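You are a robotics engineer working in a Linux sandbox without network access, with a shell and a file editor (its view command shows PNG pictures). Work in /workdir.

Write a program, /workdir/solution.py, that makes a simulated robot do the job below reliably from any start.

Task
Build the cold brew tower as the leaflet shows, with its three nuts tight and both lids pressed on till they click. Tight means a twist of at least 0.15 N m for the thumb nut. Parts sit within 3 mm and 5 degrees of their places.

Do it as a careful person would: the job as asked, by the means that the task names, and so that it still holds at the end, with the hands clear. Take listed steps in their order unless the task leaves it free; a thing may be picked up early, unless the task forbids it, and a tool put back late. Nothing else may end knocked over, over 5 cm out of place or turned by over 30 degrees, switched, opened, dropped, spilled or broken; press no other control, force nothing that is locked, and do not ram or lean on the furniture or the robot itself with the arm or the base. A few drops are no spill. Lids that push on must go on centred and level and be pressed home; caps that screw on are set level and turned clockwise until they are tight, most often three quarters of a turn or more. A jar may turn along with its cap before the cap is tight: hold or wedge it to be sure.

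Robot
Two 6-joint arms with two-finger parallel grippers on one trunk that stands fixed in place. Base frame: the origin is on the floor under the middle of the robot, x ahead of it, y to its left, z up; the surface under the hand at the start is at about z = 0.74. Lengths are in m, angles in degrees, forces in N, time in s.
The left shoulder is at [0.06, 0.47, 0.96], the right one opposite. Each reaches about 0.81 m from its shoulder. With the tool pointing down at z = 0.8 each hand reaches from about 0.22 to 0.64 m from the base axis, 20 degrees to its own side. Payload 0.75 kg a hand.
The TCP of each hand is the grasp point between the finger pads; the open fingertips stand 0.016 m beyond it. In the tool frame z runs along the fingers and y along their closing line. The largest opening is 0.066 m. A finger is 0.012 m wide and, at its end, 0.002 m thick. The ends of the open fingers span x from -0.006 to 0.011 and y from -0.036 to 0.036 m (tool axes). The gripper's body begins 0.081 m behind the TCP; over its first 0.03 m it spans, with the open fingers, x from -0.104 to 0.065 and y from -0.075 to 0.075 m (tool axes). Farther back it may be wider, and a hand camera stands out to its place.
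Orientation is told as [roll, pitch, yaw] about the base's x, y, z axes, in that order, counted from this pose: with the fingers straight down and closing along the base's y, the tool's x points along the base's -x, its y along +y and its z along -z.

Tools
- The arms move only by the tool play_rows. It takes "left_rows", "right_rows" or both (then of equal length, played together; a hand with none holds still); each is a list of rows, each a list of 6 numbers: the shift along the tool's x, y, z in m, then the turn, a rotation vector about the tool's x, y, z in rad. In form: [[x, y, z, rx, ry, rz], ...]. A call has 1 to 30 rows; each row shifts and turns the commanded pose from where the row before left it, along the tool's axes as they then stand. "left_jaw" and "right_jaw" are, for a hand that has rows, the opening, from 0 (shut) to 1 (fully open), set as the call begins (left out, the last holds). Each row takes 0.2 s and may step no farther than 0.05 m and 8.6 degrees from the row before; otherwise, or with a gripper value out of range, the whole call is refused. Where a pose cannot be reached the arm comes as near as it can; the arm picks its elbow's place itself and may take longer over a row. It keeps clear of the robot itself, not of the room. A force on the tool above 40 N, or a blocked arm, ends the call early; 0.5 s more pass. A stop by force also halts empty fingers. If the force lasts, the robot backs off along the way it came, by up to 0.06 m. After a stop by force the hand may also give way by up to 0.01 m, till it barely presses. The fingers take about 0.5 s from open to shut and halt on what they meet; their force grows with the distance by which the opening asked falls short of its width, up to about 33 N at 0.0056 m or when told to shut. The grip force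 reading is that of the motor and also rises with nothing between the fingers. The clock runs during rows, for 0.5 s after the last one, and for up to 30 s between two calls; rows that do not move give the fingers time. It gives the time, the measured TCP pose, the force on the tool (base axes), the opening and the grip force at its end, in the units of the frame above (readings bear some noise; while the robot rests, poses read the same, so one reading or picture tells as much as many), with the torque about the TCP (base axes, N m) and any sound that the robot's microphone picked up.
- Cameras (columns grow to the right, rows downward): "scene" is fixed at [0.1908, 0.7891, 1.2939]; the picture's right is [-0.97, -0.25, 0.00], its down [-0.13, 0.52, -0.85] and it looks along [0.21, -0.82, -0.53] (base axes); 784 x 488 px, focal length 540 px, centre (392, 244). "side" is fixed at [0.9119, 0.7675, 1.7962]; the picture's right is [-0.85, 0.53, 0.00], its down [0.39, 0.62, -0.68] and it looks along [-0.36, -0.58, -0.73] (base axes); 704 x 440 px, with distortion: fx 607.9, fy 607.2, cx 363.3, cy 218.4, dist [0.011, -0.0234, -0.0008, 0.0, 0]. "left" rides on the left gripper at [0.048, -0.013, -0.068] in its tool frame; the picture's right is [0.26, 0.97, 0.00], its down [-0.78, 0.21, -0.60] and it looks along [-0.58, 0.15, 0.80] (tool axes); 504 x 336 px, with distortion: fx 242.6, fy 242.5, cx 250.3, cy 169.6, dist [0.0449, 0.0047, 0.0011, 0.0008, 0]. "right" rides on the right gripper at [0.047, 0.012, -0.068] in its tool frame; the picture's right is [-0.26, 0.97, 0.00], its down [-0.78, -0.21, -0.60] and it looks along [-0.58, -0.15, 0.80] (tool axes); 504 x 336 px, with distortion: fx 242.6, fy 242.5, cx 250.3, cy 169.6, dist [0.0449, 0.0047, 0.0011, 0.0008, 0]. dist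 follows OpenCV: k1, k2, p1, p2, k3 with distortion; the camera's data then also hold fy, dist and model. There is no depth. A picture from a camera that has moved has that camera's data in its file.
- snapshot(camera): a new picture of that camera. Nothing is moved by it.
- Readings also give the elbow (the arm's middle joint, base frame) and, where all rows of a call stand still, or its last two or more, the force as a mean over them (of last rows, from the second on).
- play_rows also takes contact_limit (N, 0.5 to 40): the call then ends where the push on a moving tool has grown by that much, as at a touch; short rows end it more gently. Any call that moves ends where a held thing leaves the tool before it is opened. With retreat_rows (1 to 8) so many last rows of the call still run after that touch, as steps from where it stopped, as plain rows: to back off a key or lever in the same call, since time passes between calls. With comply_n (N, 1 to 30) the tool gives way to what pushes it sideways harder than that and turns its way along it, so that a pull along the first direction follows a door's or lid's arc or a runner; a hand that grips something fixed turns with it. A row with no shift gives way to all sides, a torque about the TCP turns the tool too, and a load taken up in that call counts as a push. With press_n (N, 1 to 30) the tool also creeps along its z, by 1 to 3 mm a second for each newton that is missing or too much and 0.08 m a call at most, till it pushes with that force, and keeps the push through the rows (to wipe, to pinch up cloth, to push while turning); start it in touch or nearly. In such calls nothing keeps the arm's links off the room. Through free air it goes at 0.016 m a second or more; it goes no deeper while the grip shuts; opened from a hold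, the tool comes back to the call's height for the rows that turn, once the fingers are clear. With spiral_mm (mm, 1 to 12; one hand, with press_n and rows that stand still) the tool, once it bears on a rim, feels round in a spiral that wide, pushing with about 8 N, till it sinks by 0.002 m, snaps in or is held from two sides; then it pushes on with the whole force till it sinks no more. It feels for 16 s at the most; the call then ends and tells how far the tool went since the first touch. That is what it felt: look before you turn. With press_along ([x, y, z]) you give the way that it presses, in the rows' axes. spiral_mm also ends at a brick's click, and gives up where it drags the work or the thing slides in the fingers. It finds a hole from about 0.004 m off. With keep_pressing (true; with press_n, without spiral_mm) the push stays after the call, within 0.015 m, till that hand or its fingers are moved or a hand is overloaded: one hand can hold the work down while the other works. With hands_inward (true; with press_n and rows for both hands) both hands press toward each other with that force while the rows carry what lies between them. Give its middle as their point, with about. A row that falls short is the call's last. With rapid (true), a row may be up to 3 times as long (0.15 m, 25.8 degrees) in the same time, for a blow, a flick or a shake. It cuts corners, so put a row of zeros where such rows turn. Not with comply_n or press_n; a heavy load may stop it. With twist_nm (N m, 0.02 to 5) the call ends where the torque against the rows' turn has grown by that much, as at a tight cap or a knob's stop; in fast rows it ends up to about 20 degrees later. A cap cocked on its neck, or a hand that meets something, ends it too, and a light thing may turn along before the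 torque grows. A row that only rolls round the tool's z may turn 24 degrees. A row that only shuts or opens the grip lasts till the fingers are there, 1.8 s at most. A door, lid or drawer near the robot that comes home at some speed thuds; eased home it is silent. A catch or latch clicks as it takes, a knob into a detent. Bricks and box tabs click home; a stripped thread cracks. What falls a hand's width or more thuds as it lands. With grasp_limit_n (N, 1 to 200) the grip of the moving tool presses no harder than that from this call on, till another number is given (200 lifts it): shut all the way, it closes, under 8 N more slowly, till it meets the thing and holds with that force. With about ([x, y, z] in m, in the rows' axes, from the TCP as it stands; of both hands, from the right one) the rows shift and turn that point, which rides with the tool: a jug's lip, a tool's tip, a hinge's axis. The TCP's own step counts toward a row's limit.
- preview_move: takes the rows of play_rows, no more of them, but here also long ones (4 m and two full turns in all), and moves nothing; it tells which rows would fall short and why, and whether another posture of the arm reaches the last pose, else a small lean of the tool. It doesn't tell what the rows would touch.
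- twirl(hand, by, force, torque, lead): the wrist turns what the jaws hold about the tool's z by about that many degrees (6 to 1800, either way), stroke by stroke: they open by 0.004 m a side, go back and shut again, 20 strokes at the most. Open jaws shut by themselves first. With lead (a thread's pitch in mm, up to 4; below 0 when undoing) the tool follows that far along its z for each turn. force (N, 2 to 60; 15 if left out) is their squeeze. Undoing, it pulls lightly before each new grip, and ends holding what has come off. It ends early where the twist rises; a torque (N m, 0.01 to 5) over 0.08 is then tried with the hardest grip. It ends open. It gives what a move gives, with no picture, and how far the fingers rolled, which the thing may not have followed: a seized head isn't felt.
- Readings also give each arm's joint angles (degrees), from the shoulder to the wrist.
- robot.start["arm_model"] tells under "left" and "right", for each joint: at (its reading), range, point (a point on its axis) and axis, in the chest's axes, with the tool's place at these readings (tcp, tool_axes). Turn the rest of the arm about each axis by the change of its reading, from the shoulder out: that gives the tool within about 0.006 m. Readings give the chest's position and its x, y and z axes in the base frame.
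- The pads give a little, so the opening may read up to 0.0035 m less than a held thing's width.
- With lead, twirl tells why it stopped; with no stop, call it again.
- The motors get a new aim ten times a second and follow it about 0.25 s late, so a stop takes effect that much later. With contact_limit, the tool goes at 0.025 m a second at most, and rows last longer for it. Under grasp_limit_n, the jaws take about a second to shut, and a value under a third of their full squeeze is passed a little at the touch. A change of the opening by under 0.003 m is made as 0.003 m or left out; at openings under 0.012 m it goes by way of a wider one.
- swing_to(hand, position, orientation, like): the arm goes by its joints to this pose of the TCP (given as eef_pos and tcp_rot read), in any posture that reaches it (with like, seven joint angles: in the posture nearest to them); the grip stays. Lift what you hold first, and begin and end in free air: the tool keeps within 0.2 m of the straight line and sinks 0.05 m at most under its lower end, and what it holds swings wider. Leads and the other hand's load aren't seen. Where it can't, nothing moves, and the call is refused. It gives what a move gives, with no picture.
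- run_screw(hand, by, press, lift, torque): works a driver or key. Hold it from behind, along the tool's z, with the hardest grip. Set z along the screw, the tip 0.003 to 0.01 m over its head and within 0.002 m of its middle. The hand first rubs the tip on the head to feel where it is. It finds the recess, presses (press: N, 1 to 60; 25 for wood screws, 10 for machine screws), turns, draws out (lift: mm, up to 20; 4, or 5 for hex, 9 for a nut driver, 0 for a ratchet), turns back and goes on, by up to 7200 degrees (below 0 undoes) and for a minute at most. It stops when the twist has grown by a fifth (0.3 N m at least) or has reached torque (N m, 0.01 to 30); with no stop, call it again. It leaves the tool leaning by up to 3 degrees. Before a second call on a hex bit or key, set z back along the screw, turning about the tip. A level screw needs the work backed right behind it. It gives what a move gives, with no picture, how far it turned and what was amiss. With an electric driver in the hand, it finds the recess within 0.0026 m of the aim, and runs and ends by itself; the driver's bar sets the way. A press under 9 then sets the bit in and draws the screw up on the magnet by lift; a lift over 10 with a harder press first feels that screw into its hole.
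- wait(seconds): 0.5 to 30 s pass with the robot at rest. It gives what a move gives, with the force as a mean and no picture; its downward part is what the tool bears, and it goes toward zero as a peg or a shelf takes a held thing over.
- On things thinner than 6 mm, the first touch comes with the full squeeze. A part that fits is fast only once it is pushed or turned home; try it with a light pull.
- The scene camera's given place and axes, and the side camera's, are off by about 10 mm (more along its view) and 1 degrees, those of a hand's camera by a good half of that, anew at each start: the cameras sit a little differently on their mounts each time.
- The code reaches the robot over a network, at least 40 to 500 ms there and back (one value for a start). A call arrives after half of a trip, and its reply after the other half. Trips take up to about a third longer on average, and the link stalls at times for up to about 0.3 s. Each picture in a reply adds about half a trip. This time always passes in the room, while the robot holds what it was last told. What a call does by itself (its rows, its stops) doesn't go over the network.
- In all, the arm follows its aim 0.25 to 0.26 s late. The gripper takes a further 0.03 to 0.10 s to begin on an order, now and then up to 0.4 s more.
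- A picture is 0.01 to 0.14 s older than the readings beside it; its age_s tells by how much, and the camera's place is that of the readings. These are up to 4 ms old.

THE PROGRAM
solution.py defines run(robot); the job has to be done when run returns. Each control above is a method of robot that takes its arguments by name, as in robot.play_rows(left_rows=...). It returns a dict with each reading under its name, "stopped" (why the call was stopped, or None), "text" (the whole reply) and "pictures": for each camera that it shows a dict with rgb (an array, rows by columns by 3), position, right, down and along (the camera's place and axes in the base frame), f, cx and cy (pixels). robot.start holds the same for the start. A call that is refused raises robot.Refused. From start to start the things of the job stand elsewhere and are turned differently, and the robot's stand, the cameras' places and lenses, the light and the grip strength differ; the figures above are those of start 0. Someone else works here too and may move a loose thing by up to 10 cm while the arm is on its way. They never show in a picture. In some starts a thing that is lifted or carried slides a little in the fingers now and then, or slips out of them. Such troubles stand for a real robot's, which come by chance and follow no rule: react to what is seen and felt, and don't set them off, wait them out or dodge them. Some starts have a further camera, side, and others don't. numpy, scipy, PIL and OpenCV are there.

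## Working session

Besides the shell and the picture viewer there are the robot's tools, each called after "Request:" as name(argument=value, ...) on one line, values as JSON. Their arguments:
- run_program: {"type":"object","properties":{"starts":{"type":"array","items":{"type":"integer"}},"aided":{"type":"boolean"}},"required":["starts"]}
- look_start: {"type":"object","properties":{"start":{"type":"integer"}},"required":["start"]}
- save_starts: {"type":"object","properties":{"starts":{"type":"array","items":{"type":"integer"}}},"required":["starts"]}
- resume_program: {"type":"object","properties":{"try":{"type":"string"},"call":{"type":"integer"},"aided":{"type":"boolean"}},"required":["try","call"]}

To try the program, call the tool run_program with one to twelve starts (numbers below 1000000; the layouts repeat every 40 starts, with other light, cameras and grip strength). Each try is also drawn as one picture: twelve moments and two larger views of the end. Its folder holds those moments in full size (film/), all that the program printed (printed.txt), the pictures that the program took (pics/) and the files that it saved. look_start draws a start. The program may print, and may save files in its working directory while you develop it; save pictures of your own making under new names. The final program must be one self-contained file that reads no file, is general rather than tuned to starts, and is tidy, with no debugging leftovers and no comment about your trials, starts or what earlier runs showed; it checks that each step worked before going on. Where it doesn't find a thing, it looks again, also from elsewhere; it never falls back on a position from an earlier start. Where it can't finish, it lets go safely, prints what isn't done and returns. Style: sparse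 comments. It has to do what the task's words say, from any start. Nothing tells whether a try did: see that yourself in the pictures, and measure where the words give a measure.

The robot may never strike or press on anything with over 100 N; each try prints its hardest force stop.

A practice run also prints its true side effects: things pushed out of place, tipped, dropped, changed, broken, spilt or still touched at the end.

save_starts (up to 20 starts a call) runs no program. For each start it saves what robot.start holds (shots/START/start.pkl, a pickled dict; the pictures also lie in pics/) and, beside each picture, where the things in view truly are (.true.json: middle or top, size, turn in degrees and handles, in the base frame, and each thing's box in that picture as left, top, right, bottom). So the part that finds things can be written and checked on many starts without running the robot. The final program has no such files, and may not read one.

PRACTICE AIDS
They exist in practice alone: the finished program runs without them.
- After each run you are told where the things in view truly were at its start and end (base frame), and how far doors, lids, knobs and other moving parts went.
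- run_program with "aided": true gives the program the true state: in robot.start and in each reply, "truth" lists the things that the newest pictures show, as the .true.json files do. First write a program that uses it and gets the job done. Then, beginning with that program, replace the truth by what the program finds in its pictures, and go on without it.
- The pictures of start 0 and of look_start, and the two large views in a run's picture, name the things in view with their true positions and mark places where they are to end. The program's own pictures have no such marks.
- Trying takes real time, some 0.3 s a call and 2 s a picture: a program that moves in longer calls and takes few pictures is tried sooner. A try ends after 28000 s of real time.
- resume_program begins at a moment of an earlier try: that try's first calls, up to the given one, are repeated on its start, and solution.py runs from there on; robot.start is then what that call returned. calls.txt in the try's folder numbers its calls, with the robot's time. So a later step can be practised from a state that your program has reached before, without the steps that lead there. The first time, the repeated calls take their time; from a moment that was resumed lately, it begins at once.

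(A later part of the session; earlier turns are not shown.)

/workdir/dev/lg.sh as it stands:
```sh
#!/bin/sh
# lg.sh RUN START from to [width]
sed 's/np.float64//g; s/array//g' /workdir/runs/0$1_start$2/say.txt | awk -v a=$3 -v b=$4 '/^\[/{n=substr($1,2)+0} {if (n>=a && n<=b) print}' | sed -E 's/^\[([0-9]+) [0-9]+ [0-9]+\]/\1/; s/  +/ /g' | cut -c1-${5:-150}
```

```bash
cd /workdir; for s in 53 55 56 59 60 61; do echo "== $s"; sed 's/np.float64//g; s/array//g' runs/024_start$s/say.txt | awk '/=====/{on=($0~/shelf/)} on' | grep -E "=====|plan|grip|lower|CHECK|TROUBLE|in\?|DROP|set down" | sed -E 's/^\[([0-9]+) [0-9]+ [0-9]+\]/\1/; s/  +/ /g' | cut -c1-120; done
```

```text
== 53
532 ===== shelf
538 plan shelf left 1.26 (0.042, 50, ([-29., 55., 73., -56., 68., 122.]))
548 grip 52.0 [ 0.76 -0.06 2.88]
569 in? [ 1.03 -0.14 0.77]
581 TROUBLE Trouble("the tower isn't where it was")
592 set down shelf [531.02 -64.72 741.46]
604 plan shelf right 0.87 (0.042, 50, ([ 29., 55., 75., 67., 50., -114.]))
613 grip 49.6 [ 0.78 -0.02 1.25]
633 in? [ 0.56 -0.68 0.79]
648 TROUBLE Trouble("the tower isn't where it was")
659 set down shelf [ 513.79 -124.54 741.46]
670 plan shelf right 0.89 (0.042, 50, ([ 23., 50., 86., 67., 54., -124.]))
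679 grip 49.8 [-0.19 -0.05 0.56]
699 in? [ 1.59 -0.67 0.87]
711 in? [ 3.3 -5.22 0.08]
712 lower 76 [ 0.18 -0.59 -0.41] [-0.7 -0.9 0.6]
713 lower 37 [-0.39 0.17 -1.31] [ 1.5 -1. 1.6]
714 lower -2 [-0.1 0.06 3.42] [ 2.3 -2.3 7.7]
722 CHECK shelf 0.73 290 [ 0.84 -1.05 0.84] [-0.07 0.52]
722 CHECKPOINT 7
1020 ===== shelf
1028 plan shelf left 1.34 (0.042, 20, ([-28., 41., 89., -15., 66., 145.]))
1041 grip 51.2 [-0.33 -0.03 1.1 ]
1054 TROUBLE Trouble("the tower isn't where it was")
1057 TROUBLE Trouble('no place to set the shelf down')
1058 TROUBLE Trouble('no place to set the shelf down')
1059 TROUBLE Trouble('no place to set the shelf down')
 say('TROUBLE', repr(error) if isinstance(error, Trouble) else _tb.format_exc()) #D
 if REC and a and a[0] == 'TROUBLE' and sum(' TROUBLE ' in l for l in LINES) > MAX_TROUBLE or REC and _time.time() - T0 
== 55
545 ===== shelf
551 plan shelf left 1.27 (0.042, 50, ([-24., 52., 79., -54., 69., 127.]))
558 grip 52.1 [-0.31 -0.28 2.46]
576 in? [0.93 0.1 0.5 ]
587 in? [ 1.98 -0. 0.7 ]
600 in? [ 3.92 -3.25 0.58]
616 TROUBLE Trouble("the tower isn't where it was")
627 set down shelf [514.85 -14.23 743.25]
640 plan shelf left 0.64 (0.042, 40, ([-55., 60., 58., 47., 48., -86.]))
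651 grip 50.2 [ 0.14 -1.22 2.31]
671 in? [ 2.03 -0.29 1.12]
684 in? [ 0.96 -0.52 0.69]
697 in? [ 1.58 -0.29 0.65]
708 in? [1.98 0.41 0.99]
724 in? [ 1.59 -6.95 3.3 ]
725 lower 75 [ 0.02 1.32 -2.6 ] [-2.2 5.1 1.2]
726 lower 37 [0.45 0.68 1.99] [-1.7 1.4 3.5]
727 lower -2 [ 0.22 0.92 -0.26] [ 0. -0.1 2.5]
736 CHECK shelf 0.82 331 [ 0.6 -1.12 -0.38] [0.12 0.55]
736 CHECKPOINT 7
1063 ===== shelf
1068 plan shelf left 1.33 (0.042, 30, ([-16., 41., 91., -25., 69., 141.]))
1075 grip 51.2 [ 1.11 -0.36 0.89]
1093 in? [ 0.42 -1.62 0.57]
1108 TROUBLE Trouble("the tower isn't where it was")
1119 set down shelf [511.89 -15.58 743.25]
1130 plan shelf right 0.93 (-0.042, 30, ([41., 56., 63., 4., 31., -7.]))
1140 grip 51.2 [ 1.84 -0.49 -0.36]
1158 in? [ 0.9 -1.36 0.39]
1173 in? [ 1.78 -5.88 4.13]
1189 in? [ 1.66 -4.59 3.44]
1190 lower -2 [-1.17 1.1 5.75] [-6.5 -6.8 2.2]
1198 CHECK shelf 0.52 219 [-1.73 -1.26 1.8 ] [-0.24 -0.92]
1198 CHECKPOINT 13
== 56
797 ===== shelf
805 plan shelf left 1.24 (-0.042, 50, ([ -68., 37., 117., 89., 45., -145.]))
817 grip 51.4 [ 1.44 -1.14 3.58]
837 in? [1.67 4.75 1.36]
852 in? [1.6 3.51 1.47]
866 in? [2.38 3.26 1.37]
883 in? [ 2.06 -19.83 4.29]
891 DROPPED shelf [338.07 -13.48 984.63] 0.0 stopped in row 5 (left hand): the held thing left the tool; the commanded p
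891 TROUBLE Halted('the shelf has slipped from the fingers')
905 CHECK shelf 0.37 120 [-5.87 1.62 -2.26] [1.22 0. ]
912 CHECK shelf 0.35 264 [-5.32 1.13 -1.47] [-0.03 -0.47]
982 TROUBLE Trouble('the shelf is nowhere to be seen')
992 CHECK shelf 0.28 105 [0.53 0.1 0.83] [ 0.3 -0.05]
1002 CHECK shelf 0.3 231 [1.07 0.84 2.79] [-2.22 1.09]
1072 TROUBLE Trouble('the shelf is nowhere to be seen')
 say('TROUBLE', repr(error) if isinstance(error, Trouble) else _tb.format_exc()) #D
 if REC and a and a[0] == 'TROUBLE' and sum(' TROUBLE ' in l for l in LINES) > MAX_TROUBLE or REC and _time.time() - T0 
== 59
688 ===== shelf
693 plan shelf left 1.24 (0.042, 50, ([-11., 41., 106., -52., 66., 146.]))
704 grip 54.9 [-1.06 -0.64 1.16]
722 in? [ 1.98 -5.73 3.76]
728 TROUBLE Trouble("the tower isn't where it was")
740 set down shelf [460.7 72.37 745.7 ]
754 plan shelf left 0.84 (0.042, 50, ([-34., 46., 97., 66., -23., -46.]))
766 grip 50.7 [-0.59 -0.66 0.89]
767 DROPPED shelf [460.95 71.63 806.6 ] 0.0 stopped in row 8 (left hand): the held thing left the tool; the commanded po
767 TROUBLE Halted('the shelf has slipped from the fingers')
 self.take(arm, thing, grip, way, views)
 say('TROUBLE', repr(error) if isinstance(error, Trouble) else _tb.format_exc()) #D
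 if REC and a and a[0] == 'TROUBLE' and sum(' TROUBLE ' in l for l in LINES) > MAX_TROUBLE or REC and _time.time() - T0 
== 60
520 ===== shelf
525 plan shelf left 1.27 (0.042, 50, ([-19., 50., 85., -52., 71., 133.]))
534 grip 51.7 [ 0.83 -1.12 3.25]
549 TROUBLE Trouble("the tower isn't where it was")
562 set down shelf [520.77 14.21 738.65]
575 plan shelf left 0.68 (0.042, 50, ([ -51., 54., 78., 80., 32., -109.]))
584 grip 50.3 [-0.08 0.15 1.83]
606 TROUBLE Trouble("the tower isn't where it was")
619 set down shelf [520.25 4.4 738.65]
631 plan shelf left 0.65 (0.042, 50, ([ -49., 54., 79., 88., 22., -107.]))
641 grip 50.3 [ 0.74 -0.74 0.65]
658 in? [ 0.16 -0.33 1. ]
668 in? [0.9 2.16 1.14]
676 in? [ 0.52 -1.65 0.71]
690 in? [ 0.52 -1.04 0.87]
702 in? [0.82 1.04 1.37]
715 in? [ 0.16 -1.11 0.92]
728 in? [ 1.52 -0.44 0.98]
739 in? [1.03 2.3 1.49]
752 in? [ 0.35 -4.51 0.07]
753 lower 76 [ 0.31 -0.12 -0.4 ] [ 0.5 -1.2 1. ]
754 lower 37 [ 0.05 0.04 -0.24] [ 0. -0.4 1.1]
755 lower -2 [ 0.69 -0.29 5.48] [-3.6 9. 6.4]
764 CHECK shelf 0.68 285 [-0.1 -1.1 5.43] [-0.13 0.11]
772 CHECK shelf 0.64 537 [-0.28 -0.36 1.66] [-0.08 0.27]
772 CHECKPOINT 7
1086 ===== shelf
1091 plan shelf left 1.33 (0.042, 20, ([-15., 36., 99., -17., 61., 144.]))
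1099 grip 51.3 [-0.07 -0.01 0.02]
1122 in? [ 1.36 -6.06 5.62]
1135 in? [ 1.82 -2.18 0.78]
1151 in? [ 1.49 -7.24 0.3 ]
1152 lower -2 [ 1.12 -0.22 2.68] [ 3.5 -4. 3.1]
1160 CHECK shelf 0.63 265 [-0.35 0.54 1.5 ] [-0.1 0.23]
1160 CHECKPOINT 13
== 61
477 ===== shelf
484 plan shelf left 1.28 (0.042, 60, ([-23., 51., 90., -63., 73., 140.]))
497 grip 52.0 [ 1.85 -1.78 4.33]
498 DROPPED shelf [348.56 162.73 799.05] 0.0 stopped in row 5 (left hand): the held thing left the tool; the commanded p
498 TROUBLE Halted('the shelf has slipped from the fingers')
527 plan shelf left 1.28 (0.042, 60, ([-23., 51., 91., -63., 73., 141.]))
536 grip 52.0 [ 1.55 -1.81 4.27]
537 DROPPED shelf [340.72 163.93 825.66] 0.0 stopped in row 10 (left hand): the held thing left the tool; the commanded 
537 TROUBLE Halted('the shelf has slipped from the fingers')
566 plan shelf left 1.27 (0.042, 60, ([-23., 48., 98., -68., 68., 143.]))
576 grip 52.4 [ 1.13 -1.73 4.17]
579 DROPPED shelf [ 312.89 43.63 1263.58] 0.0 stopped in row 27 (left hand): the held thing left the tool; the commanded
579 TROUBLE Halted('the shelf has slipped from the fingers')
614 plan shelf left 1.28 (0.042, 60, ([-31., 50., 93., -77., 61., 137.]))
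624 grip 52.7 [ 0.12 -0.56 1.8 ]
642 in? [ 0.88 -1.11 1.09]
652 in? [ 1.51 -1.57 0.97]
669 in? [ 0.82 -6.97 0.12]
670 lower 75 [-0.28 -1.43 2.32] [ 0.4 -0.8 1.3]
671 lower 37 [-0.93 -1.47 2.66] [ 1.7 -2.1 2.1]
672 lower -2 [-0.75 -1.26 2.11] [-0.2 -2.1 2.4]
680 CHECK shelf 0.94 365 [0.31 0.16 1. ] [0.33 0.01]
680 CHECKPOINT 7
952 ===== shelf
958 plan shelf left 1.34 (0.042, 20, ([-25., 30., 110., -18., 55., 146.]))
966 grip 51.0 [-0.56 -0.02 0.51]
986 in? [ 1.62 -0.77 0.79]
999 in? [ 0.22 -0.56 0.57]
1010 in? [ 0.79 -0.73 0.75]
1023 in? [ 1.14 -1.59 0.53]
1034 in? [ 1.06 -6.01 0.97]
1035 lower -2 [-1.06 0.12 3.06] [ 4.1 -7.5 1.3]
1042 CHECK shelf 0.91 392 [-0.1 -0.67 -0.37] [-0.29 0.31]
1042 CHECKPOINT 13
```

```bash
cd /workdir; sh dev/lg.sh 24 57 93 290 170; for s in 56 58; do echo == $s; sed 's/np.float64//g; s/array//g' runs/024_start$s/say.txt | awk '/=====/{on=($0~/coaster/)} on' | sed -E 's/^\[([0-9]+) [0-9]+ [0-9]+\]/\1/; s/  +/ /g' | cut -c1-150; done
```

```text
93 stock 2.0 doubt [] wanted found 20
93 CHECKPOINT 0
93 ===== coaster
97 inspect base 1.19 [-0.26 0.47 -0.64] [439.9 -29.71 738.66]
97 stand [439.9 -29.71 738.66] -34.5 to [360. -20. 739.3]
97 slide [(1.18), (1.25)]
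102 tower 0.81 286 [-0.12 0.67 -0.79] [-0.06 0.14 0.32] 0.15 [('l', (0.1))]
104 post left 5.5
109 tower 0.88 394 [-0.19 -1.43 1.35] [ 0.23 0.19 -0.42] 0.37 [('r', (0.1))]
111 post right 5.5
126 inspect base 0.96 [ 6.22 -0.81 2.14] [366.22 -20.81 740.8 ]
126 stand [366.22 -20.81 740.8 ] -4.4 to [360. -20. 739.3]
130 inspect coaster 0.84 [ 0.73 1.15 -0.98] [ 330.07 -218.96 744.58]
130 plan coaster right 0.57 (0.0, 55, ([ 65., 47., 97., -43., 79., 150.]))
136 last look 0.62 187 0.83 [-0.34 -0.17 0.92]
142 grip 57.1 [ 0.48 -0.41 1.32]
144 in hand 1 0.73 182 pad [ 1.34 -1.43 -2.19] foot [ 1.04 -1.15 -2.2 ] [ 0.28 1.46 -0.35] 57.1
144 bring 1.02 [[32.0, 26.0, 79.0, 59.0, 77.0, -100.0], [32.0, 50.0, 86.0, 69.0, 63.0, -129.0]]
149 in hand 1 0.68 169 pad [ 0.24 -0.13 -0.06] foot [ 0.16 -0.19 -0.07] [ 0.2 -0.05 -0.3 ] 57.1
152 tower 0.87 483 [-2.24 1.45 -3.56] [ 0.24 0.36 -0.3 ] 0.43 [('r', (2.8)), ('l', (0.2))]
161 in hand 1 0.78 192 pad [-0.31 0.24 1.46] foot [ 0.2 -0.36 1.49] [-0.3 -3.13 0.44] 57.1
161 tower 0.87 1039 [ 0.31 0.79 -0.33] [0.03 0.01 0.18] 0.46 [('r', (4.9)), ('l', (0.9)), ('l', (1.5))]
161 mate 0.85 768 [ 0. -0. -0.01]
161 against 0.66 157 [-0.79 1.46 -2.34] [-0.54 0.53 0.74]
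161 off [-1.1 5.68 13.22] 2.9 0.68
168 probed [0.01 0.13 4.29] [2.56 1.39 1.34] [-3.7 -2.5 4.1]
174 in hand 1 0.83 207 pad [-1.1 1.49 1.19] foot [-1.11 1.69 1.23] [-0.27 0.8 0.34] 57.1
174 tower 0.9 1006 [-0.87 1.13 0.35] [-0.06 0.07 -0.08] 0.49 [('r', (3.1)), ('l', (3.7)), ('l', (2.1))]
174 mate 0.89 787 [ 0. -0. -0.04]
174 against 0.68 151 [-1.87 2.69 -0.81] [-0.11 0.75 0.13]
174 in? [3.99 2.2 1.21]
181 tower 0.88 223 [-2.06 1.93 -2.79] [ 0.07 -0.02 0.04] 0.51 [('l', (0.3))]
192 tower 0.9 856 [0.7 1.26 0.61] [ 0. 0.01 -0.42] 0.53 [('r', (2.8)), ('l', (1.2))]
192 CHECK coaster 0.39 125 [-2.4 2.44 1.61] [-1.16 -0.87]
199 tower 0.9 1621 [ 0. 0.03 -0.05] [ 0.05 -0.04 0.09] 0.53 [('r', (0.1)), ('l', (0.1)), ('l', (1.0)), ('l', (1.1))]
199 CHECK coaster 0.42 265 [-1.26 2.12 1.68] [-1.39 -1.09]
199 TROUBLE Trouble("the coaster isn't in its place")
211 inspect base 1.21 [ 0.04 -1.43 1.72] [364.77 -19.8 739.86]
216 inspect base 1.06 [0.35 0.51 0.38] [365.12 -19.29 740.24]
216 stand [365.12 -19.29 740.24] -4.8 to [365.12 -19.29 740.24]
233 stock 0.16 doubt ['coaster'] wanted ['coaster'] found []
251 stock 0.25 doubt ['coaster'] wanted ['coaster'] found []
285 stock 2.0 doubt ['coaster'] wanted ['coaster'] found []
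285 TROUBLE Trouble('the coaster is nowhere to be seen')
== 56
117 ===== coaster
122 inspect base 0.99 [4.35 0.37 2.78] [431.84 -55.4 743.7 ]
122 stand [431.84 -55.4 743.7 ] -18.7 to [335. -20. 740.93]
122 slide [(1.18), (1.17)]
127 tower 0.89 379 [-2.65 0.49 -3.79] [-0.01 -0. -0.16] 0.01 [('l', (0.1))]
129 post left 5.6
135 tower 0.81 336 [-2.09 -2.57 1.1 ] [ 0.23 0.26 -0.52] 0.34 [('r', (0.1))]
138 post right 5.6
155 inspect base 1.01 [ 3.74 0.47 -0.03] [338.74 -19.53 743.68]
155 stand [338.74 -19.53 743.68] -0.0 to [335. -20. 740.93]
159 inspect coaster 0.79 [ 0.74 -0.03 -0.21] [ 347.28 -282.29 745.93]
159 plan coaster right 0.57 (0.0, 55, ([ 57., 43., 106., -45., 75., 154.]))
165 last look 0.58 187 0.79 [-0.1 0.02 -0.18]
172 grip 57.3 [-0.2 -1.22 0.26]
174 in hand 1 0.81 244 pad [-0.15 0.28 1.08] foot [-0.16 0.22 1.06] [ 0.09 -0.26 -0.15] 57.3
174 bring 0.45 [[34.0, 29.0, 75.0, 55.0, 84.0, -102.0], [34.0, 51.0, 83.0, 62.0, 68.0, -128.0]]
179 in hand 1 0.8 241 pad [-1.24 0.16 0.08] foot [-1.29 0.14 0.07] [ 0.07 0.02 -0.31] 57.3
187 tower 0.91 920 [-0.73 2.01 -2.96] [0.26 0.16 0.36] 0.31 [('r', (2.3)), ('l', (2.4)), ('l', (0.6))]
196 in hand 1 0.75 209 pad [0.19 1.1 0.51] foot [0.14 1.35 0.67] [-0.14 1.64 0.31] 57.3
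196 tower 0.88 1044 [ 0.31 -0.89 -0.27] [-0.09 -0.07 -0.14] 0.2 [('r', (3.6)), ('l', (0.8)), ('l', (1.7))]
196 mate 0.88 859 [ 0. -0. 0.]
196 against 0.79 165 [ 0.85 2.18 -3.05] [-0.14 -0.06 0.21]
196 off [ 3.66 6.77 10.97] 1.2 0.31
200 probed [0.32 0.3 4. ] [1.26 1.29 0.67] [-5.2 -4.6 4.7]
206 in hand 1 0.92 257 pad [ 0.62 -0.62 -0.11] foot [ 0.59 -0.56 -0.08] [ 0.08 0.4 -0.02] 57.3
206 tower 0.9 1033 [ 1. 2.26 -2.87] [-0.01 -0.07 -0.01] 0.17 [('r', (3.2)), ('l', (1.9)), ('l', (0.7))]
206 mate 0.91 870 [-0. -0. -0.]
206 against 0.79 159 [ 1.84 1.76 -3.35] [ 0.34 -0.32 -0.51]
206 in? [ 5.6 -0.07 1.25]
213 in hand 1 0.88 246 pad [-0.53 -0.2 -0.05] foot [-0.52 -0.13 -0.02] [-0.22 0.37 0.2 ] 57.3
213 tower 0.91 1072 [ 1.52 1.48 -3.4 ] [-0. 0.05 -0.01] 0.18 [('r', (3.3)), ('l', (0.9)), ('l', (1.8))]
213 mate 0.9 887 [-0. 0. -0.]
213 against 0.73 150 [ 0.92 1.54 -2.56] [-0.24 0.12 0.37]
213 off [ 0.52 1.65 10.94] 0.5 0.32
219 probed [ 0.42 -0.14 4.06] [0.8 1.21 0.76] [-4.6 -4. 4. ]
225 in hand 1 0.92 252 pad [-0.32 -2.29 -0.19] foot [-0.37 -2.31 -0.19] [ 0.07 0.01 -0.33] 57.3
225 tower 0.9 1025 [ 1.07 1.8 -2.81] [-0.02 -0.03 0. ] 0.15 [('r', (3.6)), ('l', (1.5)), ('l', (0.6))]
225 mate 0.9 854 [ 0. 0. -0.]
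225 against 0.75 155 [ 1.25 -0.23 -3.21] [ 0.19 -0.05 -0.29]
225 in? [ 5.58 -0.07 1.09]
232 in hand 1 0.89 247 pad [-0.07 -0.52 -0.01] foot [-0.02 -0.49 -0.01] [-0.19 0.05 0.26] 57.3
232 tower 0.88 1031 [ 1.27 -0.18 -3.18] [ 0.01 -0.01 -0.01] 0.16 [('r', (3.2)), ('l', (0.7)), ('l', (1.4))]
232 mate 0.89 862 [-0. 0. -0.]
232 against 0.78 160 [ 1.34 -0.93 -2.63] [-0.14 0.38 0.22]
232 off [1.44 1.42 9.31] 0.2 0.36
237 probed [-0.29 0.07 4.12] [1.63 1.34 0.64] [-2.9 -3.1 3.3]
243 in hand 1 0.88 241 pad [-0.02 -0.4 -0.01] foot [-0.05 -0.47 -0.02] [ 0.17 -0.34 -0.29] 57.3
243 tower 0.91 1045 [ 1.25 -0.95 -2.63] [ 0.01 -0.01 0.05] 0.16 [('r', (3.9)), ('l', (1.6)), ('l', (0.8))]
243 mate 0.92 865 [-0. 0. -0.]
243 against 0.76 159 [ 1.32 -1.19 -2.91] [ 0.1 0. -0.16]
243 in? [5.67 0.32 1.06]
250 in hand 1 0.88 243 pad [-0.09 -0.24 0. ] foot [-0.06 -0.23 0. ] [-0.12 -0.01 0.16] 57.3
250 tower 0.9 1092 [ 1.24 -1.33 -2.76] [0.04 0.04 0.03] 0.21 [('r', (3.9)), ('l', (0.9)), ('l', (1.8))]
250 mate 0.9 887 [-0. 0. -0.]
250 against 0.79 169 [ 1.15 -1.24 -2.28] [-0.11 0.28 0.17]
250 off [ 2.49 2.44 11.32] 0.1 0.36
257 probed [-0.45 -0.05 5.01] [2.35 1.38 0.67] [-4.8 -3.8 4.1]
263 in hand 1 0.88 241 pad [0.63 0.68 0.08] foot [0.62 0.62 0.06] [ 0.12 -0.33 -0.13] 57.3
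263 tower 0.9 1031 [ 1.47 -1.17 -2.26] [-0.02 -0.03 -0.01] 0.18 [('r', (3.7)), ('l', (1.7)), ('l', (0.6))]
263 mate 0.9 851 [ 0. -0. -0.]
263 against 0.77 158 [ 2.06 -0.81 -2.99] [ 0.19 0.12 -0.29]
263 in? [5.97 0.06 0.93]
271 in hand 1 0.89 245 pad [-0.63 -0.41 0.01] foot [-0.58 -0.41 0. ] [-0.21 -0.12 0.27] 57.3
271 tower 0.9 991 [ 1.83 0.05 -2.74] [0.14 0.1 0.08] 0.35 [('r', (3.6)), ('l', (0.6)), ('l', (2.6))]
271 mate 0.91 805 [-0. -0. -0.01]
271 against 0.79 168 [ 1.68 -0.61 -2.58] [-0.03 0.44 0.05]
271 off [0.95 1.51 9.53] 0.3 0.32
276 probed [ 0.03 -0.07 3.76] [0.27 0.34 0.29] [-4.8 -2.8 4.7]
282 in hand 1 0.87 241 pad [-0.05 -0.21 0.19] foot [-0.02 -0.3 0.18] [ 0.02 -0.58 -0.04] 57.3
282 tower 0.92 962 [ 1.66 -0.46 -2.43] [ 0.06 -0.01 0.04] 0.41 [('r', (3.9)), ('l', (2.5)), ('l', (0.5))]
282 mate 0.93 788 [-0. -0. -0.02]
282 against 0.71 152 [ 1.44 -0.82 -2.74] [ 0.15 0.37 -0.22]
282 in? [3.97 0.01 0.66]
289 tower 0.87 213 [ 1.6 -3.14 -0.54] [-0.01 0.1 -0.08] 0.44 [('r', (0.2))]
301 tower 0.91 906 [-0.55 2.34 -2.36] [-0.02 -0.13 -0.23] 0.37 [('l', (1.0)), ('r', (3.6))]
301 CHECK coaster 0.65 197 [ 0.47 0.37 -0.57] [0.08 0.24]
301 CHECKPOINT 1
== 58
117 ===== coaster
122 inspect base 1.12 [ 1.61 2.51 -3.31] [557.06 -69.8 741.89]
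122 stand [557.06 -69.8 741.89] -19.0 to [360. -20. 745.2]
122 slide [(1.01), (1.22)]
123 TROUBLE Trouble('no free way for the left arm')
130 inspect base 1.14 [ 0.05 -1.2 0.39] [557.11 -71. 742.28]
134 inspect base 1.11 [ 0.2 -0.46 0.79] [557.31 -71.46 743.07]
134 stand [557.31 -71.46 743.07] -18.8 to [360. -20. 745.2]
134 slide [(1.0), (1.22)]
138 tower 0.86 310 [-0.96 -0.33 0.16] [-0.08 -0. 0.17] 0.08 [('l', (0.1))]
141 post left 5.7
146 tower 0.69 270 [ 0.07 -0.7 -1.5 ] [-0.06 -0.08 -0.41] 0.16 [('r', (0.4))]
150 post right 5.6
164 inspect base 0.99 [ 2.99 -2.08 -4.48] [362.99 -22.08 738.59]
164 stand [362.99 -22.08 738.59] -4.9 to [360. -20. 745.2]
172 inspect coaster 0.73 [ 0.58 -0.97 -0.99] [ 393.61 -283.4 746.84]
172 plan coaster right 0.57 (0.0, 55, ([ 53., 44., 103., -52., 72., 149.]))
177 last look 0.65 200 0.67 [ 0.25 -0.58 -0.13]
184 grip 56.6 [1.78 2.42 1.13]
186 in hand 1 0.7 228 pad [ 1.08 -0.09 2.22] foot [ 1.15 -0.23 2.22] [ 0.08 -0.97 -0.08] 56.6
186 bring 0.37 [[33.0, 28.0, 76.0, 55.0, 80.0, -99.0], [33.0, 51.0, 83.0, 64.0, 64.0, -127.0]]
191 in hand 1 0.63 205 pad [ 0.16 -0.03 -0.73] foot [ 0.04 0.2 -0.72] [-0.03 1.5 0.05] 56.6
198 tower 0.91 1037 [-0.76 -1.23 2.88] [-0.07 0. 0.15] 0.07 [('r', (0.5)), ('l', (2.8)), ('l', (3.1))]
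209 in hand 2 0.58 192 pad [-0.1 -0.35 -0.03] foot [-0.08 -0.37 -0.03] [-0.03 -0.13 0.05] 56.6
209 tower 0.82 1024 [0.05 0.48 1.11] [-0.09 0.06 -0.34] 0.18 [('r', (1.0)), ('l', (2.9)), ('l', (1.0))]
209 mate 0.83 859 [-0. 0. 0.01]
209 against 0.74 146 [ 1.82 -1.13 0.24] [ 0. -0.97 -0.02]
209 off [ 5.6 1.41 10.74] 1.4 0.45
214 probed [-0.07 0.02 4.12] [1.84 0.86 0.29] [-3.3 -3. 2.6]
222 in hand 3 0.56 144 pad [ 0.76 -1.1 0.06] foot [ 0.64 -0.87 0.03] [-0.03 1.49 0.06] 56.6
222 tower 0.83 955 [ 1.88 -1.14 0.15] [-0.03 0.05 -0.03] 0.23 [('r', (1.2)), ('l', (1.0)), ('l', (3.0))]
222 mate 0.83 814 [-0. 0. 0.01]
222 against 0.7 137 [ 0.96 -0.95 -0.51] [ 0.31 -0.76 -0.48]
222 in? [ 4.52 -0.79 1.22]
231 in hand 1 0.61 198 pad [-0.63 0.72 -0.07] foot [-0.57 0.79 -0.06] [-0.3 0.19 0.42] 56.6
231 tower 0.82 992 [ 1.28 -1.42 -0.44] [-0.04 -0.13 0.18] 0.24 [('r', (0.8)), ('l', (2.9)), ('l', (1.2))]
231 mate 0.82 847 [-0.01 0. 0.01]
231 against 0.78 141 [ 2. -1.85 0.46] [-0.13 -1.33 0.16]
231 off [-0.81 0.82 10.54] 0.9 0.47
238 probed [-0.61 -0.03 3.34] [1.12 1.58 0.6 ] [-4.6 -3.4 3.4]
246 in hand 1 0.6 187 pad [ 0.29 -0.09 -0.02] foot [ 0.17 0.04 -0.02] [ 0.13 1.04 -0.17] 56.6
246 tower 0.84 966 [ 1.83 -1.52 0.37] [ 0.04 0.03 -0.05] 0.2 [('r', (1.0)), ('l', (1.1)), ('l', (3.0))]
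246 mate 0.84 824 [-0. 0. 0.01]
246 against 0.78 148 [ 3.1 -1.43 -0.64] [-0.08 -0.31 0.11]
246 in? [ 6.07 -1.07 0.88]
255 in hand 3 0.58 187 pad [-0.04 -0.19 0.01] foot [-0.09 -0.15 0.01] [ 0.07 0.32 -0.1 ] 56.5
255 tower 0.82 1001 [ 3.29 -1.61 -0.67] [-0.08 -0.07 0.03] 0.29 [('r', (1.0)), ('l', (2.9)), ('l', (1.2))]
255 mate 0.84 865 [-0.01 0. 0.01]
255 against 0.81 152 [ 1.96 -1.45 0.51] [ 0.04 -1.67 -0.08]
255 off [ 0.95 0.9 11.3 ] 0.8 0.45
262 probed [0.88 0.38 4.69] [1.01 0.96 0.61] [-3.7 -3.7 4.3]
270 in hand 2 0.56 151 pad [ 2.57 -5.61 -2.1 ] foot [ 2.23 -4.85 -2.48] [-0.2 3.9 0.37] 56.6
270 tower 0.82 958 [ 2. -1.25 0.39] [ 0.07 0.03 -0.06] 0.22 [('r', (1.3)), ('l', (1.3)), ('l', (3.1))]
270 mate 0.84 812 [-0.01 0. 0.01]
270 against 0.58 122 [ 1.14 -2.16 2.44] [ 0.12 -2. -0.2 ]
270 in? [ 7.37 -0.4 1.68]
279 in hand 1 0.59 180 pad [-0.15 0.3 0.29] foot [-0.32 0.67 0.12] [-0.1 1.98 0.15] 56.5
279 tower 0.82 974 [ 0.66 -1.82 2.41] [ 0.08 0.09 -0.08] 0.15 [('r', (1.4)), ('l', (3.0)), ('l', (1.3))]
279 mate 0.82 828 [-0. -0. 0.01]
279 against 0.59 113 [ 2.48 -3.1 1.86] [ 0.17 -2.11 -0.29]
279 off [-1.65 3.22 10.4 ] 1.7 0.74
286 probed [-0.59 -1.22 2.2 ] [ 1.93 0.72 -0.16] [-3.7 -3.7 3.5]
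294 in hand 1 0.62 185 pad [0.03 0.12 0.45] foot [-0.2 0.73 0.21] [-0.3 3.16 0.41] 56.5
294 tower 0.82 961 [ 2.42 -3.02 1.89] [ 0.07 0.13 -0.01] 0.22 [('r', (1.2)), ('l', (1.4)), ('l', (2.9))]
294 mate 0.82 800 [-0. 0. 0.01]
294 against 0.72 135 [ 2.01 -2.56 1.23] [ 0.17 -2.68 -0.28]
294 in? [ 4.71 -0.87 0.51]
304 in hand 1 0.64 190 pad [0.45 0.6 0.39] foot [0.29 1.19 0.22] [-0.47 2.94 0.57] 56.5
304 tower 0.84 1016 [ 2.52 -3.6 1.62] [ 0.06 -0.05 0.48] 0.15 [('r', (0.6)), ('l', (2.9)), ('l', (2.4))]
304 mate 0.87 873 [-0.01 0.01 0.01]
304 against 0.61 111 [ 1.45 -1.7 1.94] [ 0.24 -2.01 -0.38]
304 off [-1.89 1.44 10.82] 1.8 0.69
311 probed [-1.89 -1.66 2.26] [1.22 0.94 0.43] [-4.7 -3.9 3.4]
319 in hand 1 0.67 190 pad [ 0.33 -1.55 0.09] foot [ 0.02 -1.02 -0.16] [0.06 3.09 0.03] 56.5
319 tower 0.85 987 [ 1.52 -1.49 0.87] [ 0.08 0.04 -0.09] 0.2 [('r', (1.5)), ('l', (2.8)), ('l', (3.6))]
319 mate 0.86 843 [-0.01 0. 0.01]
319 against 0.59 108 [ 2.19 -2.71 0.73] [ 0.15 -2.51 -0.27]
319 in? [ 5.28 -0.21 0.97]
328 in hand 1 0.65 182 pad [-0.01 0.28 0.35] foot [-0.24 0.74 0.17] [-0.06 2.6 0.07] 56.5
328 tower 0.84 1027 [ 1.7 -2.51 1.47] [ 0.02 0.06 -0.08] 0.26 [('r', (1.2)), ('l', (2.8)), ('l', (2.3))]
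328 mate 0.86 875 [-0. 0. 0.01]
328 against 0.49 92 [ 1.7 -1.44 1.67] [ 0.03 -1.18 -0.07]
328 off [ 1.61 0.38 10.84] 2.1 0.6
336 probed [1.39 0.52 5.04] [2.04 1.38 1.27] [-4.1 -2. 4.4]
344 in hand 1 0.71 207 pad [-0.3 -0.66 1.47] foot [-0.28 -0.69 1.49] [ 0.03 -0.23 0.07] 56.5
344 tower 0.84 1000 [ 1.71 -1.42 1.27] [-0.01 0.01 0.04] 0.27 [('r', (1.4)), ('l', (2.3)), ('l', (3.0))]
344 mate 0.85 843 [-0. 0. 0.01]
344 against 0.65 123 [ 1.99 -3.53 -1.25] [-0.02 -0.83 0.02]
344 in? [ 5.51 -0.75 1.53]
353 in hand 2 0.68 190 pad [-3.04 6.79 2.23] foot [-3.09 6.92 2.29] [-0.2 0.99 0.1 ] 56.5
353 tower 0.82 1038 [ 2.35 -4.16 -0.54] [-0.16 -0.04 0.16] 0.23 [('r', (0.7)), ('l', (2.9)), ('l', (2.6))]
353 mate 0.85 886 [-0. 0. 0.01]
353 against 0.71 128 [ 0.75 0.45 -1.18] [-0.06 -0.79 0.1 ]
353 off [ 4.2 -2.86 10.23] 1.3 0.18
359 probed [-0.34 0.48 3.92] [1.37 1. 0.55] [-3.6 -5. 5.2]
367 in hand 1 0.72 177 pad [ 0.06 -0.01 -1.72] foot [-0.07 0.11 -1.67] [ 0.18 1.02 -0.28] 56.5
367 tower 0.84 978 [ 0.13 0.54 -1.64] [-0.05 0.04 0.07] 0.28 [('r', (1.3)), ('l', (2.0)), ('l', (2.6))]
367 mate 0.85 836 [-0. 0. 0.01]
367 against 0.81 142 [ 1.82 0.65 -1.24] [-0.04 -0.54 0.06]
367 in? [ 6.05 -1.13 0.7 ]
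376 in hand 1 0.66 176 pad [-0.01 0.38 1.69] foot [0. 0.45 1.72] [-0.16 0.38 0.27] 56.5
376 tower 0.82 1001 [ 2.68 0.86 -0.79] [ 0.08 -0.13 -0.05] 0.13 [('r', (0.6)), ('l', (3.1)), ('l', (2.3))]
376 mate 0.85 863 [-0.01 0. 0.01]
376 against 0.73 127 [ 1.4 0.97 -0.85] [-0.07 -0.13 0.11]
376 off [-0.18 0.77 9.6 ] 0.9 0.22
381 probed [-0.52 -1.1 3.1 ] [0.99 0.17 1.21] [-5.1 -2.5 4.5]
389 in hand 1 0.6 164 pad [-0.28 2.15 0.52] foot [-0.18 2.38 0.71] [-0.78 1.24 1.34] 56.5
389 tower 0.84 1007 [ 1.61 1.06 -1.21] [-0.01 -0.12 0.01] 0.05 [('r', (0.5)), ('l', (1.9)), ('l', (3.2))]
389 mate 0.85 858 [-0.01 0. 0.01]
389 against 0.69 114 [-0.33 1.9 -3.62] [ 0.4 -0.84 -0.63]
389 in? [ 2.16 -1.25 0.33]
397 tower 0.9 228 [-0.98 2.07 -2.61] [-0.03 0.14 -0.81] 0.16 [('r', (0.2))]
409 tower 0.86 781 [ 1.05 -0.31 0.03] [0.03 0.04 0.32] 0.19 [('l', (2.0)), ('r', (0.3))]
409 CHECK coaster 0.55 160 [ 0.25 0.21 -1.43] [-0.84 1.37]
409 CHECKPOINT 1
```

```bash
cd /workdir/dev; cat tr.py; cat ks.py; python3 tr.py 24:57 186 199 coaster "tower base" | tail -5; python3 ks.py 24:57:199:check zoom=160 size=400 cols=4
```

```text
# tr.py RUN:START a b [names]: calls with forces and truth of named things
from lib import *
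from kv import rd
d=rd(*sys.argv[1].split(':')); C=pickle.load(open(d+'/calls.pkl','rb'))
a,b=int(sys.argv[2]),int(sys.argv[3]); names=sys.argv[4:]
last={}
for n,name,kw,o in C:
    if a<=n<=b:
        s=f"{n} {o.get('time',0):.0f} {name[:5]} "
        if name=='play_rows':
            h='left' if 'left_rows' in kw else 'right'
            s+=f"{h[0]} r{len(kw[h+'_rows'])} j{kw.get(h+'_jaw','')!s:.4} pos {np.array(o[h+'_eef_pos'])*1000} q {np.delete(o[h+'_joint angles'],2).round()} F {o[h+'_wrist_force']} w {o[h+'_grip_width']} {str(o['stopped'] or '')[:60]}"
        if name=='snapshot': s+=kw['camera']
        for t in o.get('truth') or []:
            if any(x in t['name'] for x in names):
                p=np.array(t['centre'])*1000
                if all(norm(p-x)>0.4 for x in last.setdefault(t['name'],[])[-30:]): s+=f"\n      {t['name']} {p} yaw {t['yaw']} tilt {t['tilt']}"; last[t['name']].append(p)
        print(s)
# ks.py RUN:START:CALL[:tag[:views]] ... [opts]  : shows the KEEP entries made at those calls
from kv import *
import functools
@functools.cache
def load(r,s):
    d=rd(r,s); L=open(d+'/say.txt').read().split('\n'); L=[l for l in L if l.startswith('[')]
    return anyb(d),pickle.load(open(d+'/keep.pkl','rb')),L
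def at(r,s,call,tag=None):
    b,K,L=load(r,s); return [(b,e) for e in K if L[e[0]-1].startswith(f'[{call} ') and (not tag or e[1]==tag)]
if __name__=='__main__':
    opts=dict(x.split('=') for x in sys.argv[1:] if '=' in x); ims=[];labs=[]
    for x in sys.argv[1:]:
        if '=' in x: continue
        r,s,call,*rest=x.split(':'); tag=rest[0] if rest else None
        for b,e in at(r,s,call,tag)[:1 if tag else None]:
            V,T,O=entry(b,e)
            for k,v in enumerate(V):
                if len(rest)>1 and str(k) not in rest[1]: continue
                if 'full' in opts:
                    im=np.ascontiguousarray(gam(np.ascontiguousarray(v.rgb[...,::-1]),.7))
                    if 'bare' not in opts:
                        for t,col in zip(T,itertools.cycle([(0,255,0),(255,0,255)])):
                            for p in v.project(carry(t.seen_in(v),outline(t,v,T+O)[0])): cv2.circle(im,(int(p[0]*8),int(p[1]*8)),5,col,-1,cv2.LINE_AA,3)
                    ims.append(np.ascontiguousarray(im[::-1,::-1]))
                else: ims.append(overlay(v,[] if 'bare' in opts else T,T[0],size=int(opts.get('size',300)),zoom=float(opts['zoom']) if 'zoom' in opts else None,others=T+O))
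                labs.append(f'{s}:{call}.{k} {e[1]} {v.arm.hand[0]}')
    mont(ims,int(opts.get('cols',min(len(ims),3 if 'full' in opts else 4))),'/workdir/pics/m.png',labs)
195 394 play_ l r17 j pos [421.5 115.  856.3] q [ 46.  21. 112. -18.   9.  -7.] F [5.0, -3.3, -2.5] w 0.0661 
196 396 swing 
197 397 play_ l r6 j pos [300.1  87.7 904.6] q [ 51.   8. 132. -50. -21.  39.] F [3.8, -2.9, -2.4] w 0.0661 
198 399 play_ l r7 j pos [325.1  54.2 807.7] q [ 51.  30. 124. -33. -32.  19.] F [-1.6, 2.2, 2.2] w 0.0661 
199 0 snaps left
```

View /workdir/pics/m.png

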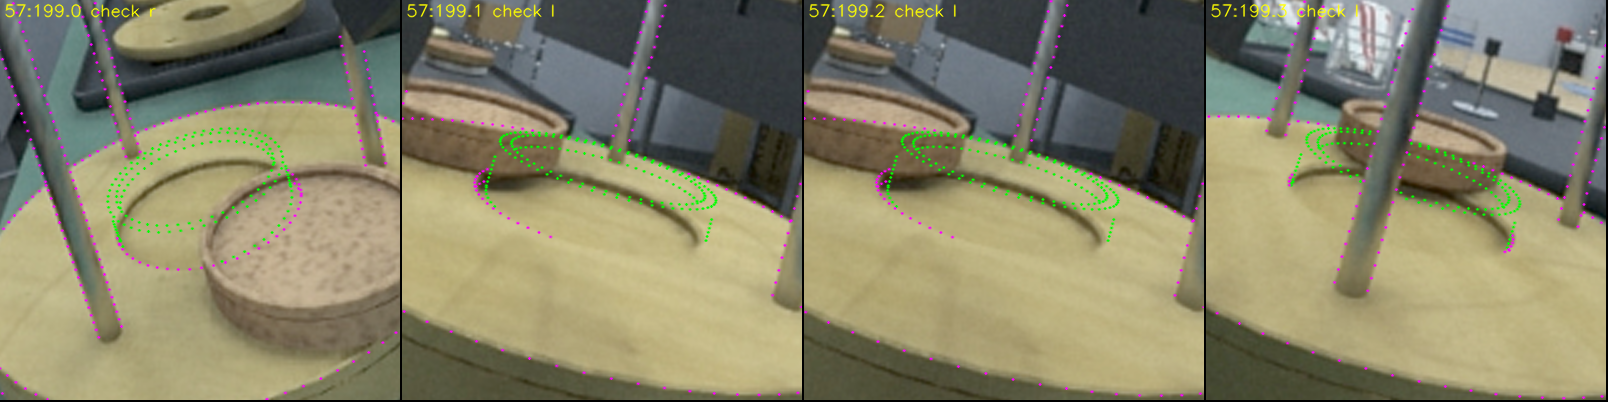

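```bash
cd /workdir; for s in 55 61; do echo == $s; sed 's/np.float64//g; s/array//g' runs/024_start$s/say.txt | awk '/=====/{on=($0~/nut/)} on' | grep -vE "in hand|mate|against| tower |last look|nut seen" | sed -E 's/^\[([0-9]+) [0-9]+ [0-9]+\]/\1/; s/  +/ /g' | cut -c1-130 | grep -v "^ " | head -75; done
```

```text
== 55
1198 ===== nut
1205 inspect nut 0.91 [ 0.46 0.22 -0.48] [377.5 24.26 741.83]
1205 plan nut left 1.13 (0.0, 50, ([-39., 49., 88., -72., 49., 123.]))
1214 grip 24.2 [ 1.59 -0.26 0.01]
1216 bring 1.02 [[-58.0, 32.0, 66.0, -0.0, 33.0, -1.0], [-58.0, 33.0, 68.0, -0.0, 30.0, -1.0]]
1226 off [-3.08 0.54 9.56] 1.3 1.06
1233 probed [-0.39 -0.24 7.36] [-0.8 0.39 -3.99] [ 1.3 -3.6 3.3]
1237 in? [ 2.51 -4.18 0.61]
1238 lower -2 [-1.21 0.22 1.69] [ 5.9 -10.2 -0.4]
1238 start thread 50
1248 CHECK nut 0.74 73 [-0.57 1.61 -0.64] [-0.63 0.05]
1249 screw right 0 205 hold 1.13
1257 post left 16.7
1265 turn 160 of 200 False h 231.0 tz 0.1 23.6 [7.1 6.8 0.6] 
1271 turn 160 of 200 False h 230.2 tz 0.11 23.9 [8.6 6.9 3.4] 
1277 turn 159 of 200 False h 229.4 tz 0.08 23.6 [ 6.3 6. -0.4] 
1283 turn 159 of 200 False h 228.9 tz 0.01 23.2 [9.5 9. 3.8] 
1289 turn 159 of 200 False h 228.4 tz 0.079 23.9 [8.8 7.6 2.3] 
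1295 turn 159 of 200 False h 227.9 tz 0.06 23.9 [ 7.5 7.1 -0.3] 
1301 turn 159 of 200 False h 227.2 tz 0.039 23.2 [10.7 7.8 3.4] 
1307 turn 159 of 200 False h 226.8 tz 0.05 23.9 [ 7. 4.9 -0.2] 
1313 turn 159 of 200 False h 226.2 tz 0.09 23.6 [9.5 9. 1.7] 
1319 turn 159 of 200 False h 225.7 tz 0.07 23.2 [9. 8.3 2.4] 
1325 ODD play_rows {'stopped': 'stopped in row 18 (right hand): the torque grew by the amount asked; the commanded pose is now the
1325 turn 126 of 200 True h 224.9 tz -0.09 23.6 [2.4 4. 4.5] 
1331 ODD play_rows {'stopped': 'stopped in row 11 (right hand): the held thing left the tool; the commanded pose is now the measur
1331 turn 72 of 200 False h 224.6 tz -0.039 0.0 [-3.7 -4.7 -3.8] 
1337 ODD play_rows {'stopped': 'stopped in row 4 (right hand): the torque grew by the amount asked; the commanded pose is now the 
1337 turn 15 of 200 True h 224.5 tz -0.12 23.2 [-2.8 -2.6 -0.1] 
1343 ODD play_rows {'stopped': 'stopped in row 4 (right hand): the torque grew by the amount asked; the commanded pose is now the 
1343 turn 16 of 200 True h 224.6 tz -0.13 23.2 [-3.8 -3.3 -0.7] 
1363 CHECK nut 0.72 79 [-0.47 0.84 -1.51] [0.07 0.26]
1363 CHECKPOINT 14
1363 ===== nut
1370 inspect nut 0.88 [0.4 1.02 0.05] [508.73 90.78 746.73]
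1370 plan nut left 1.08 (0.0, 10, ([-40., 55., 59., -0., 56., 2.]))
1380 grip 24.2 [-1.32 -3.64 5.29]
1382 bring 0.08 [[-60.0, 47.0, 23.0, -1.0, 100.0, 4.0], [-60.0, 43.0, 36.0, -1.0, 91.0, 4.0]]
1391 bring 0.03 [[-60.0, 48.0, 22.0, -1.0, 101.0, 6.0], [-60.0, 43.0, 36.0, -1.0, 91.0, 6.0]]
1391 TROUBLE Trouble('no way to bring the nut in')
1401 set down nut [304.78 40.96 743.25]
1416 inspect nut 0.94 [ 1. -0.22 -1.51] [305.77 40.75 741.75]
1416 plan nut right 1.15 (0.0, 10, ([ 67., 56., 57., -11., 66., 84.]))
1429 grip 24.2 [-1.54 -1.49 -0.59]
1431 bring 1.06 [[55.0, 38.0, 40.0, 9.0, 103.0, -100.0], [55.0, 37.0, 48.0, 9.0, 97.0, -101.0]]
1446 off [-2.04 0.91 18.02] 1.9 1.07
1451 probed [-0.12 -0.39 8.08] [ 0.07 0.09 -0.15] [4.4 5.6 5.2]
1458 in? [ 3.74 -0.38 0.42]
1465 off [-0.58 2.11 12.1 ] 0.5 1.04
1472 probed [ 0.11 -0.94 8.25] [ 0.09 -0.1 -0.47] [5.2 6.3 3.6]
1479 in? [ 3.85 -0.53 0.89]
1486 off [-1.2 2.8 13.69] 0.8 1.02
1493 probed [-0.88 0.26 6.49] [-0.85 0.5 -0.36] [5.2 7.6 3. ]
1500 in? [ 3.13 -0.22 0.87]
1507 off [-0.48 2.75 13.53] 0.6 1.04
1514 probed [0.63 0.15 6.73] [ 0.57 0.37 -0.79] [6.6 8.9 2.4]
1521 in? [4.68 0.44 0.49]
1528 off [-2.05 3.42 16.21] 0.4 1.04
1535 probed [0.37 0.53 7.4 ] [ 0.09 -0.61 -1.63] [5.7 7.2 3. ]
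1540 in? [ 1.36 -1.83 0.47]
1541 lower -2 [ 0.96 -1.28 0.77] [-5.2 -8. -2.2]
1541 start thread 55
1551 CHECK nut 0.76 84 [-0.61 -0.47 -1.44] [-0.41 -0.76]
1552 screw right 0 205 hold -0.36
1552 TROUBLE Trouble('no way to hold the tower')
1559 screw right 0 205 hold -0.31
1559 TROUBLE Trouble('no way to hold the tower')
1569 screw right 0 205 hold -0.21
1569 TROUBLE Trouble('no way to hold the tower')
1575 screw right 0 205 hold -0.29
1575 TROUBLE Trouble('no way to hold the tower')
1575 Traceback (most recent call last):
sol.Trouble: no way to hold the tower

During handling of the above exception, another exception occurred:
== 61
1042 ===== nut
1049 inspect nut 1.02 [1.31 0. 0.67] [327.87 44.72 741.15]
1049 plan nut left 1.03 (0.0, 50, ([-40., 49., 88., -62., 60., 129.]))
1058 grip 24.1 [-1.18 0.43 0.14]
1060 bring 1.2 [[-69.0, 32.0, 69.0, 52.0, 51.0, -73.0], [-69.0, 32.0, 71.0, 55.0, 49.0, -76.0]]
1073 off [-0.8 -0.12 17.4 ] 0.4 1.2
1077 probed [0.41 0.02 7. ] [ 0.12 0.13 -2.52] [-0.3 -0.6 2.7]
1081 in? [ 2.97 -3.58 1.43]
1082 lower -2 [1.25 0.08 1.14] [ 4.8 -9.3 -1.7]
1082 start thread 30
1092 CHECK nut 0.72 78 [-1.53 0.46 -0.46] [-0.4 0.55]
1093 screw right 0 205 hold 1.04
1101 post left 17.3
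1109 turn 160 of 200 False h 233.4 tz 0.07 23.5 [ 3.5 4.4 -1.3] 
1115 turn 160 of 200 False h 232.8 tz 0.09 23.8 [ 3.9 5.6 -0.1] 
1121 turn 160 of 200 False h 232.4 tz 0.08 23.8 [7.2 8.5 3.1] 
1127 turn 160 of 200 False h 232.0 tz 0.05 23.5 [5.8 9. 2.8] 
1133 turn 160 of 200 False h 231.4 tz 0.08 23.8 [7.7 7.7 2.7] 
1139 turn 160 of 200 False h 230.9 tz 0.1 23.8 [-0.4 0.3 0.3] 
1144 turn 160 of 200 False h 230.2 tz 0.1 23.5 [1.7 3.3 0.2] 
1150 turn 160 of 200 False h 229.8 tz 0.08 23.8 [3.2 3.1 0.2] 
1156 turn 160 of 200 False h 229.0 tz 0.07 23.8 [5. 8.5 1.3] 
1162 turn 160 of 200 False h 228.4 tz 0.08 23.5 [ 3.2 3.8 -0.1] 
1168 ODD play_rows {'stopped': 'stopped in row 22 (right hand): the torque grew by the amount asked; the commanded pose is now the
1168 turn 152 of 200 True h 228.0 tz -0.1 23.5 [-0.4 1.2 0.2] 
1174 ODD play_rows {'stopped': 'stopped in row 4 (right hand): the torque grew by the amount asked; the commanded pose is now the 
1174 turn 16 of 200 True h 227.5 tz -0.12 23.5 [1. 2.4 1.2] 
1196 CHECK nut 0.74 81 [-0.46 -2.55 -0.97] [-0.5 -1.06]
1196 CHECKPOINT 14
1196 ===== nut
1202 inspect nut 1.04 [ 0.61 0.13 -0.82] [486.46 282.53 745.48]
1202 plan nut left 1.25 (0.0, 10, ([ -26., 43., 83., 7., 62., -144.]))
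1211 grip 23.8 [ 1.02 -0.76 0.82]
1213 bring 1.14 [[-63.0, 35.0, 47.0, -0.0, 89.0, -2.0], [-63.0, 34.0, 53.0, -0.0, 83.0, -2.0]]
1227 off [ 1.1 1.76 16.76] 0.7 1.02
1230 probed [-0.2 0.13 6.62] [ 0.11 -0.99 2.36] [ 4.7 -7. 4.4]
1230 in? [1.01 2.36 0.79]
1239 off [ 1.87 -1.22 11.51] 1.2 1.01
1241 probed [0.19 0.3 6.63] [ 0.45 -0.51 -0.08] [ 3.4 -6.9 3.8]
1247 in? [3.41 0.14 0.93]
1256 off [ 0.04 -2.34 14.52] 0.2 0.99
1259 probed [-0.23 -0.03 7.26] [ 0.14 0.01 -0.04] [-0.5 -1.1 6.4]
1265 in? [2.61 0.07 1.25]
1273 off [-0.49 -1.84 13.8 ] 2.0 0.87
1277 probed [-0.11 0.53 7.21] [ 0.48 -0.14 -0.02] [ 3. -4.5 5.9]
1283 in? [2.95 0.52 0.92]
1291 off [ 3.86 -3.17 14.84] 1.5 0.85
1294 probed [-0.42 0.15 7.56] [-0.11 0.1 -3.54] [ 0.5 -2.1 6.8]
1300 in? [ 1.41 -3.31 1.03]
1301 lower -2 [-1.2 -0.62 1.34] [ 3.7 -8.7 1.7]
1301 start thread 95
1311 CHECK nut 0.81 79 [ 0.22 0. -0.59] [-0.07 0.55]
1312 screw left 0 205 hold 1.08
1322 post right 17.0
1323 TROUBLE Traceback (most recent call last):
IndexError: too many indices for : is 0-dimensional, but 1 were indexed

1336 screw left 0 205 hold 1.08
1343 post right 17.0
1344 TROUBLE Traceback (most recent call last):
IndexError: too many indices for : is 0-dimensional, but 1 were indexed

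1357 screw left 0 205 hold 1.05
1364 post right 17.0
1365 TROUBLE Traceback (most recent call last):
IndexError: too many indices for : is 0-dimensional, but 1 were indexed

1380 screw left 0 205 hold 1.1
1387 post right 17.0
1388 TROUBLE Traceback (most recent call last):
IndexError: too many indices for : is 0-dimensional, but 1 were indexed

1388 Traceback (most recent call last):
IndexError: too many indices for : is 0-dimensional, but 1 were indexed
```

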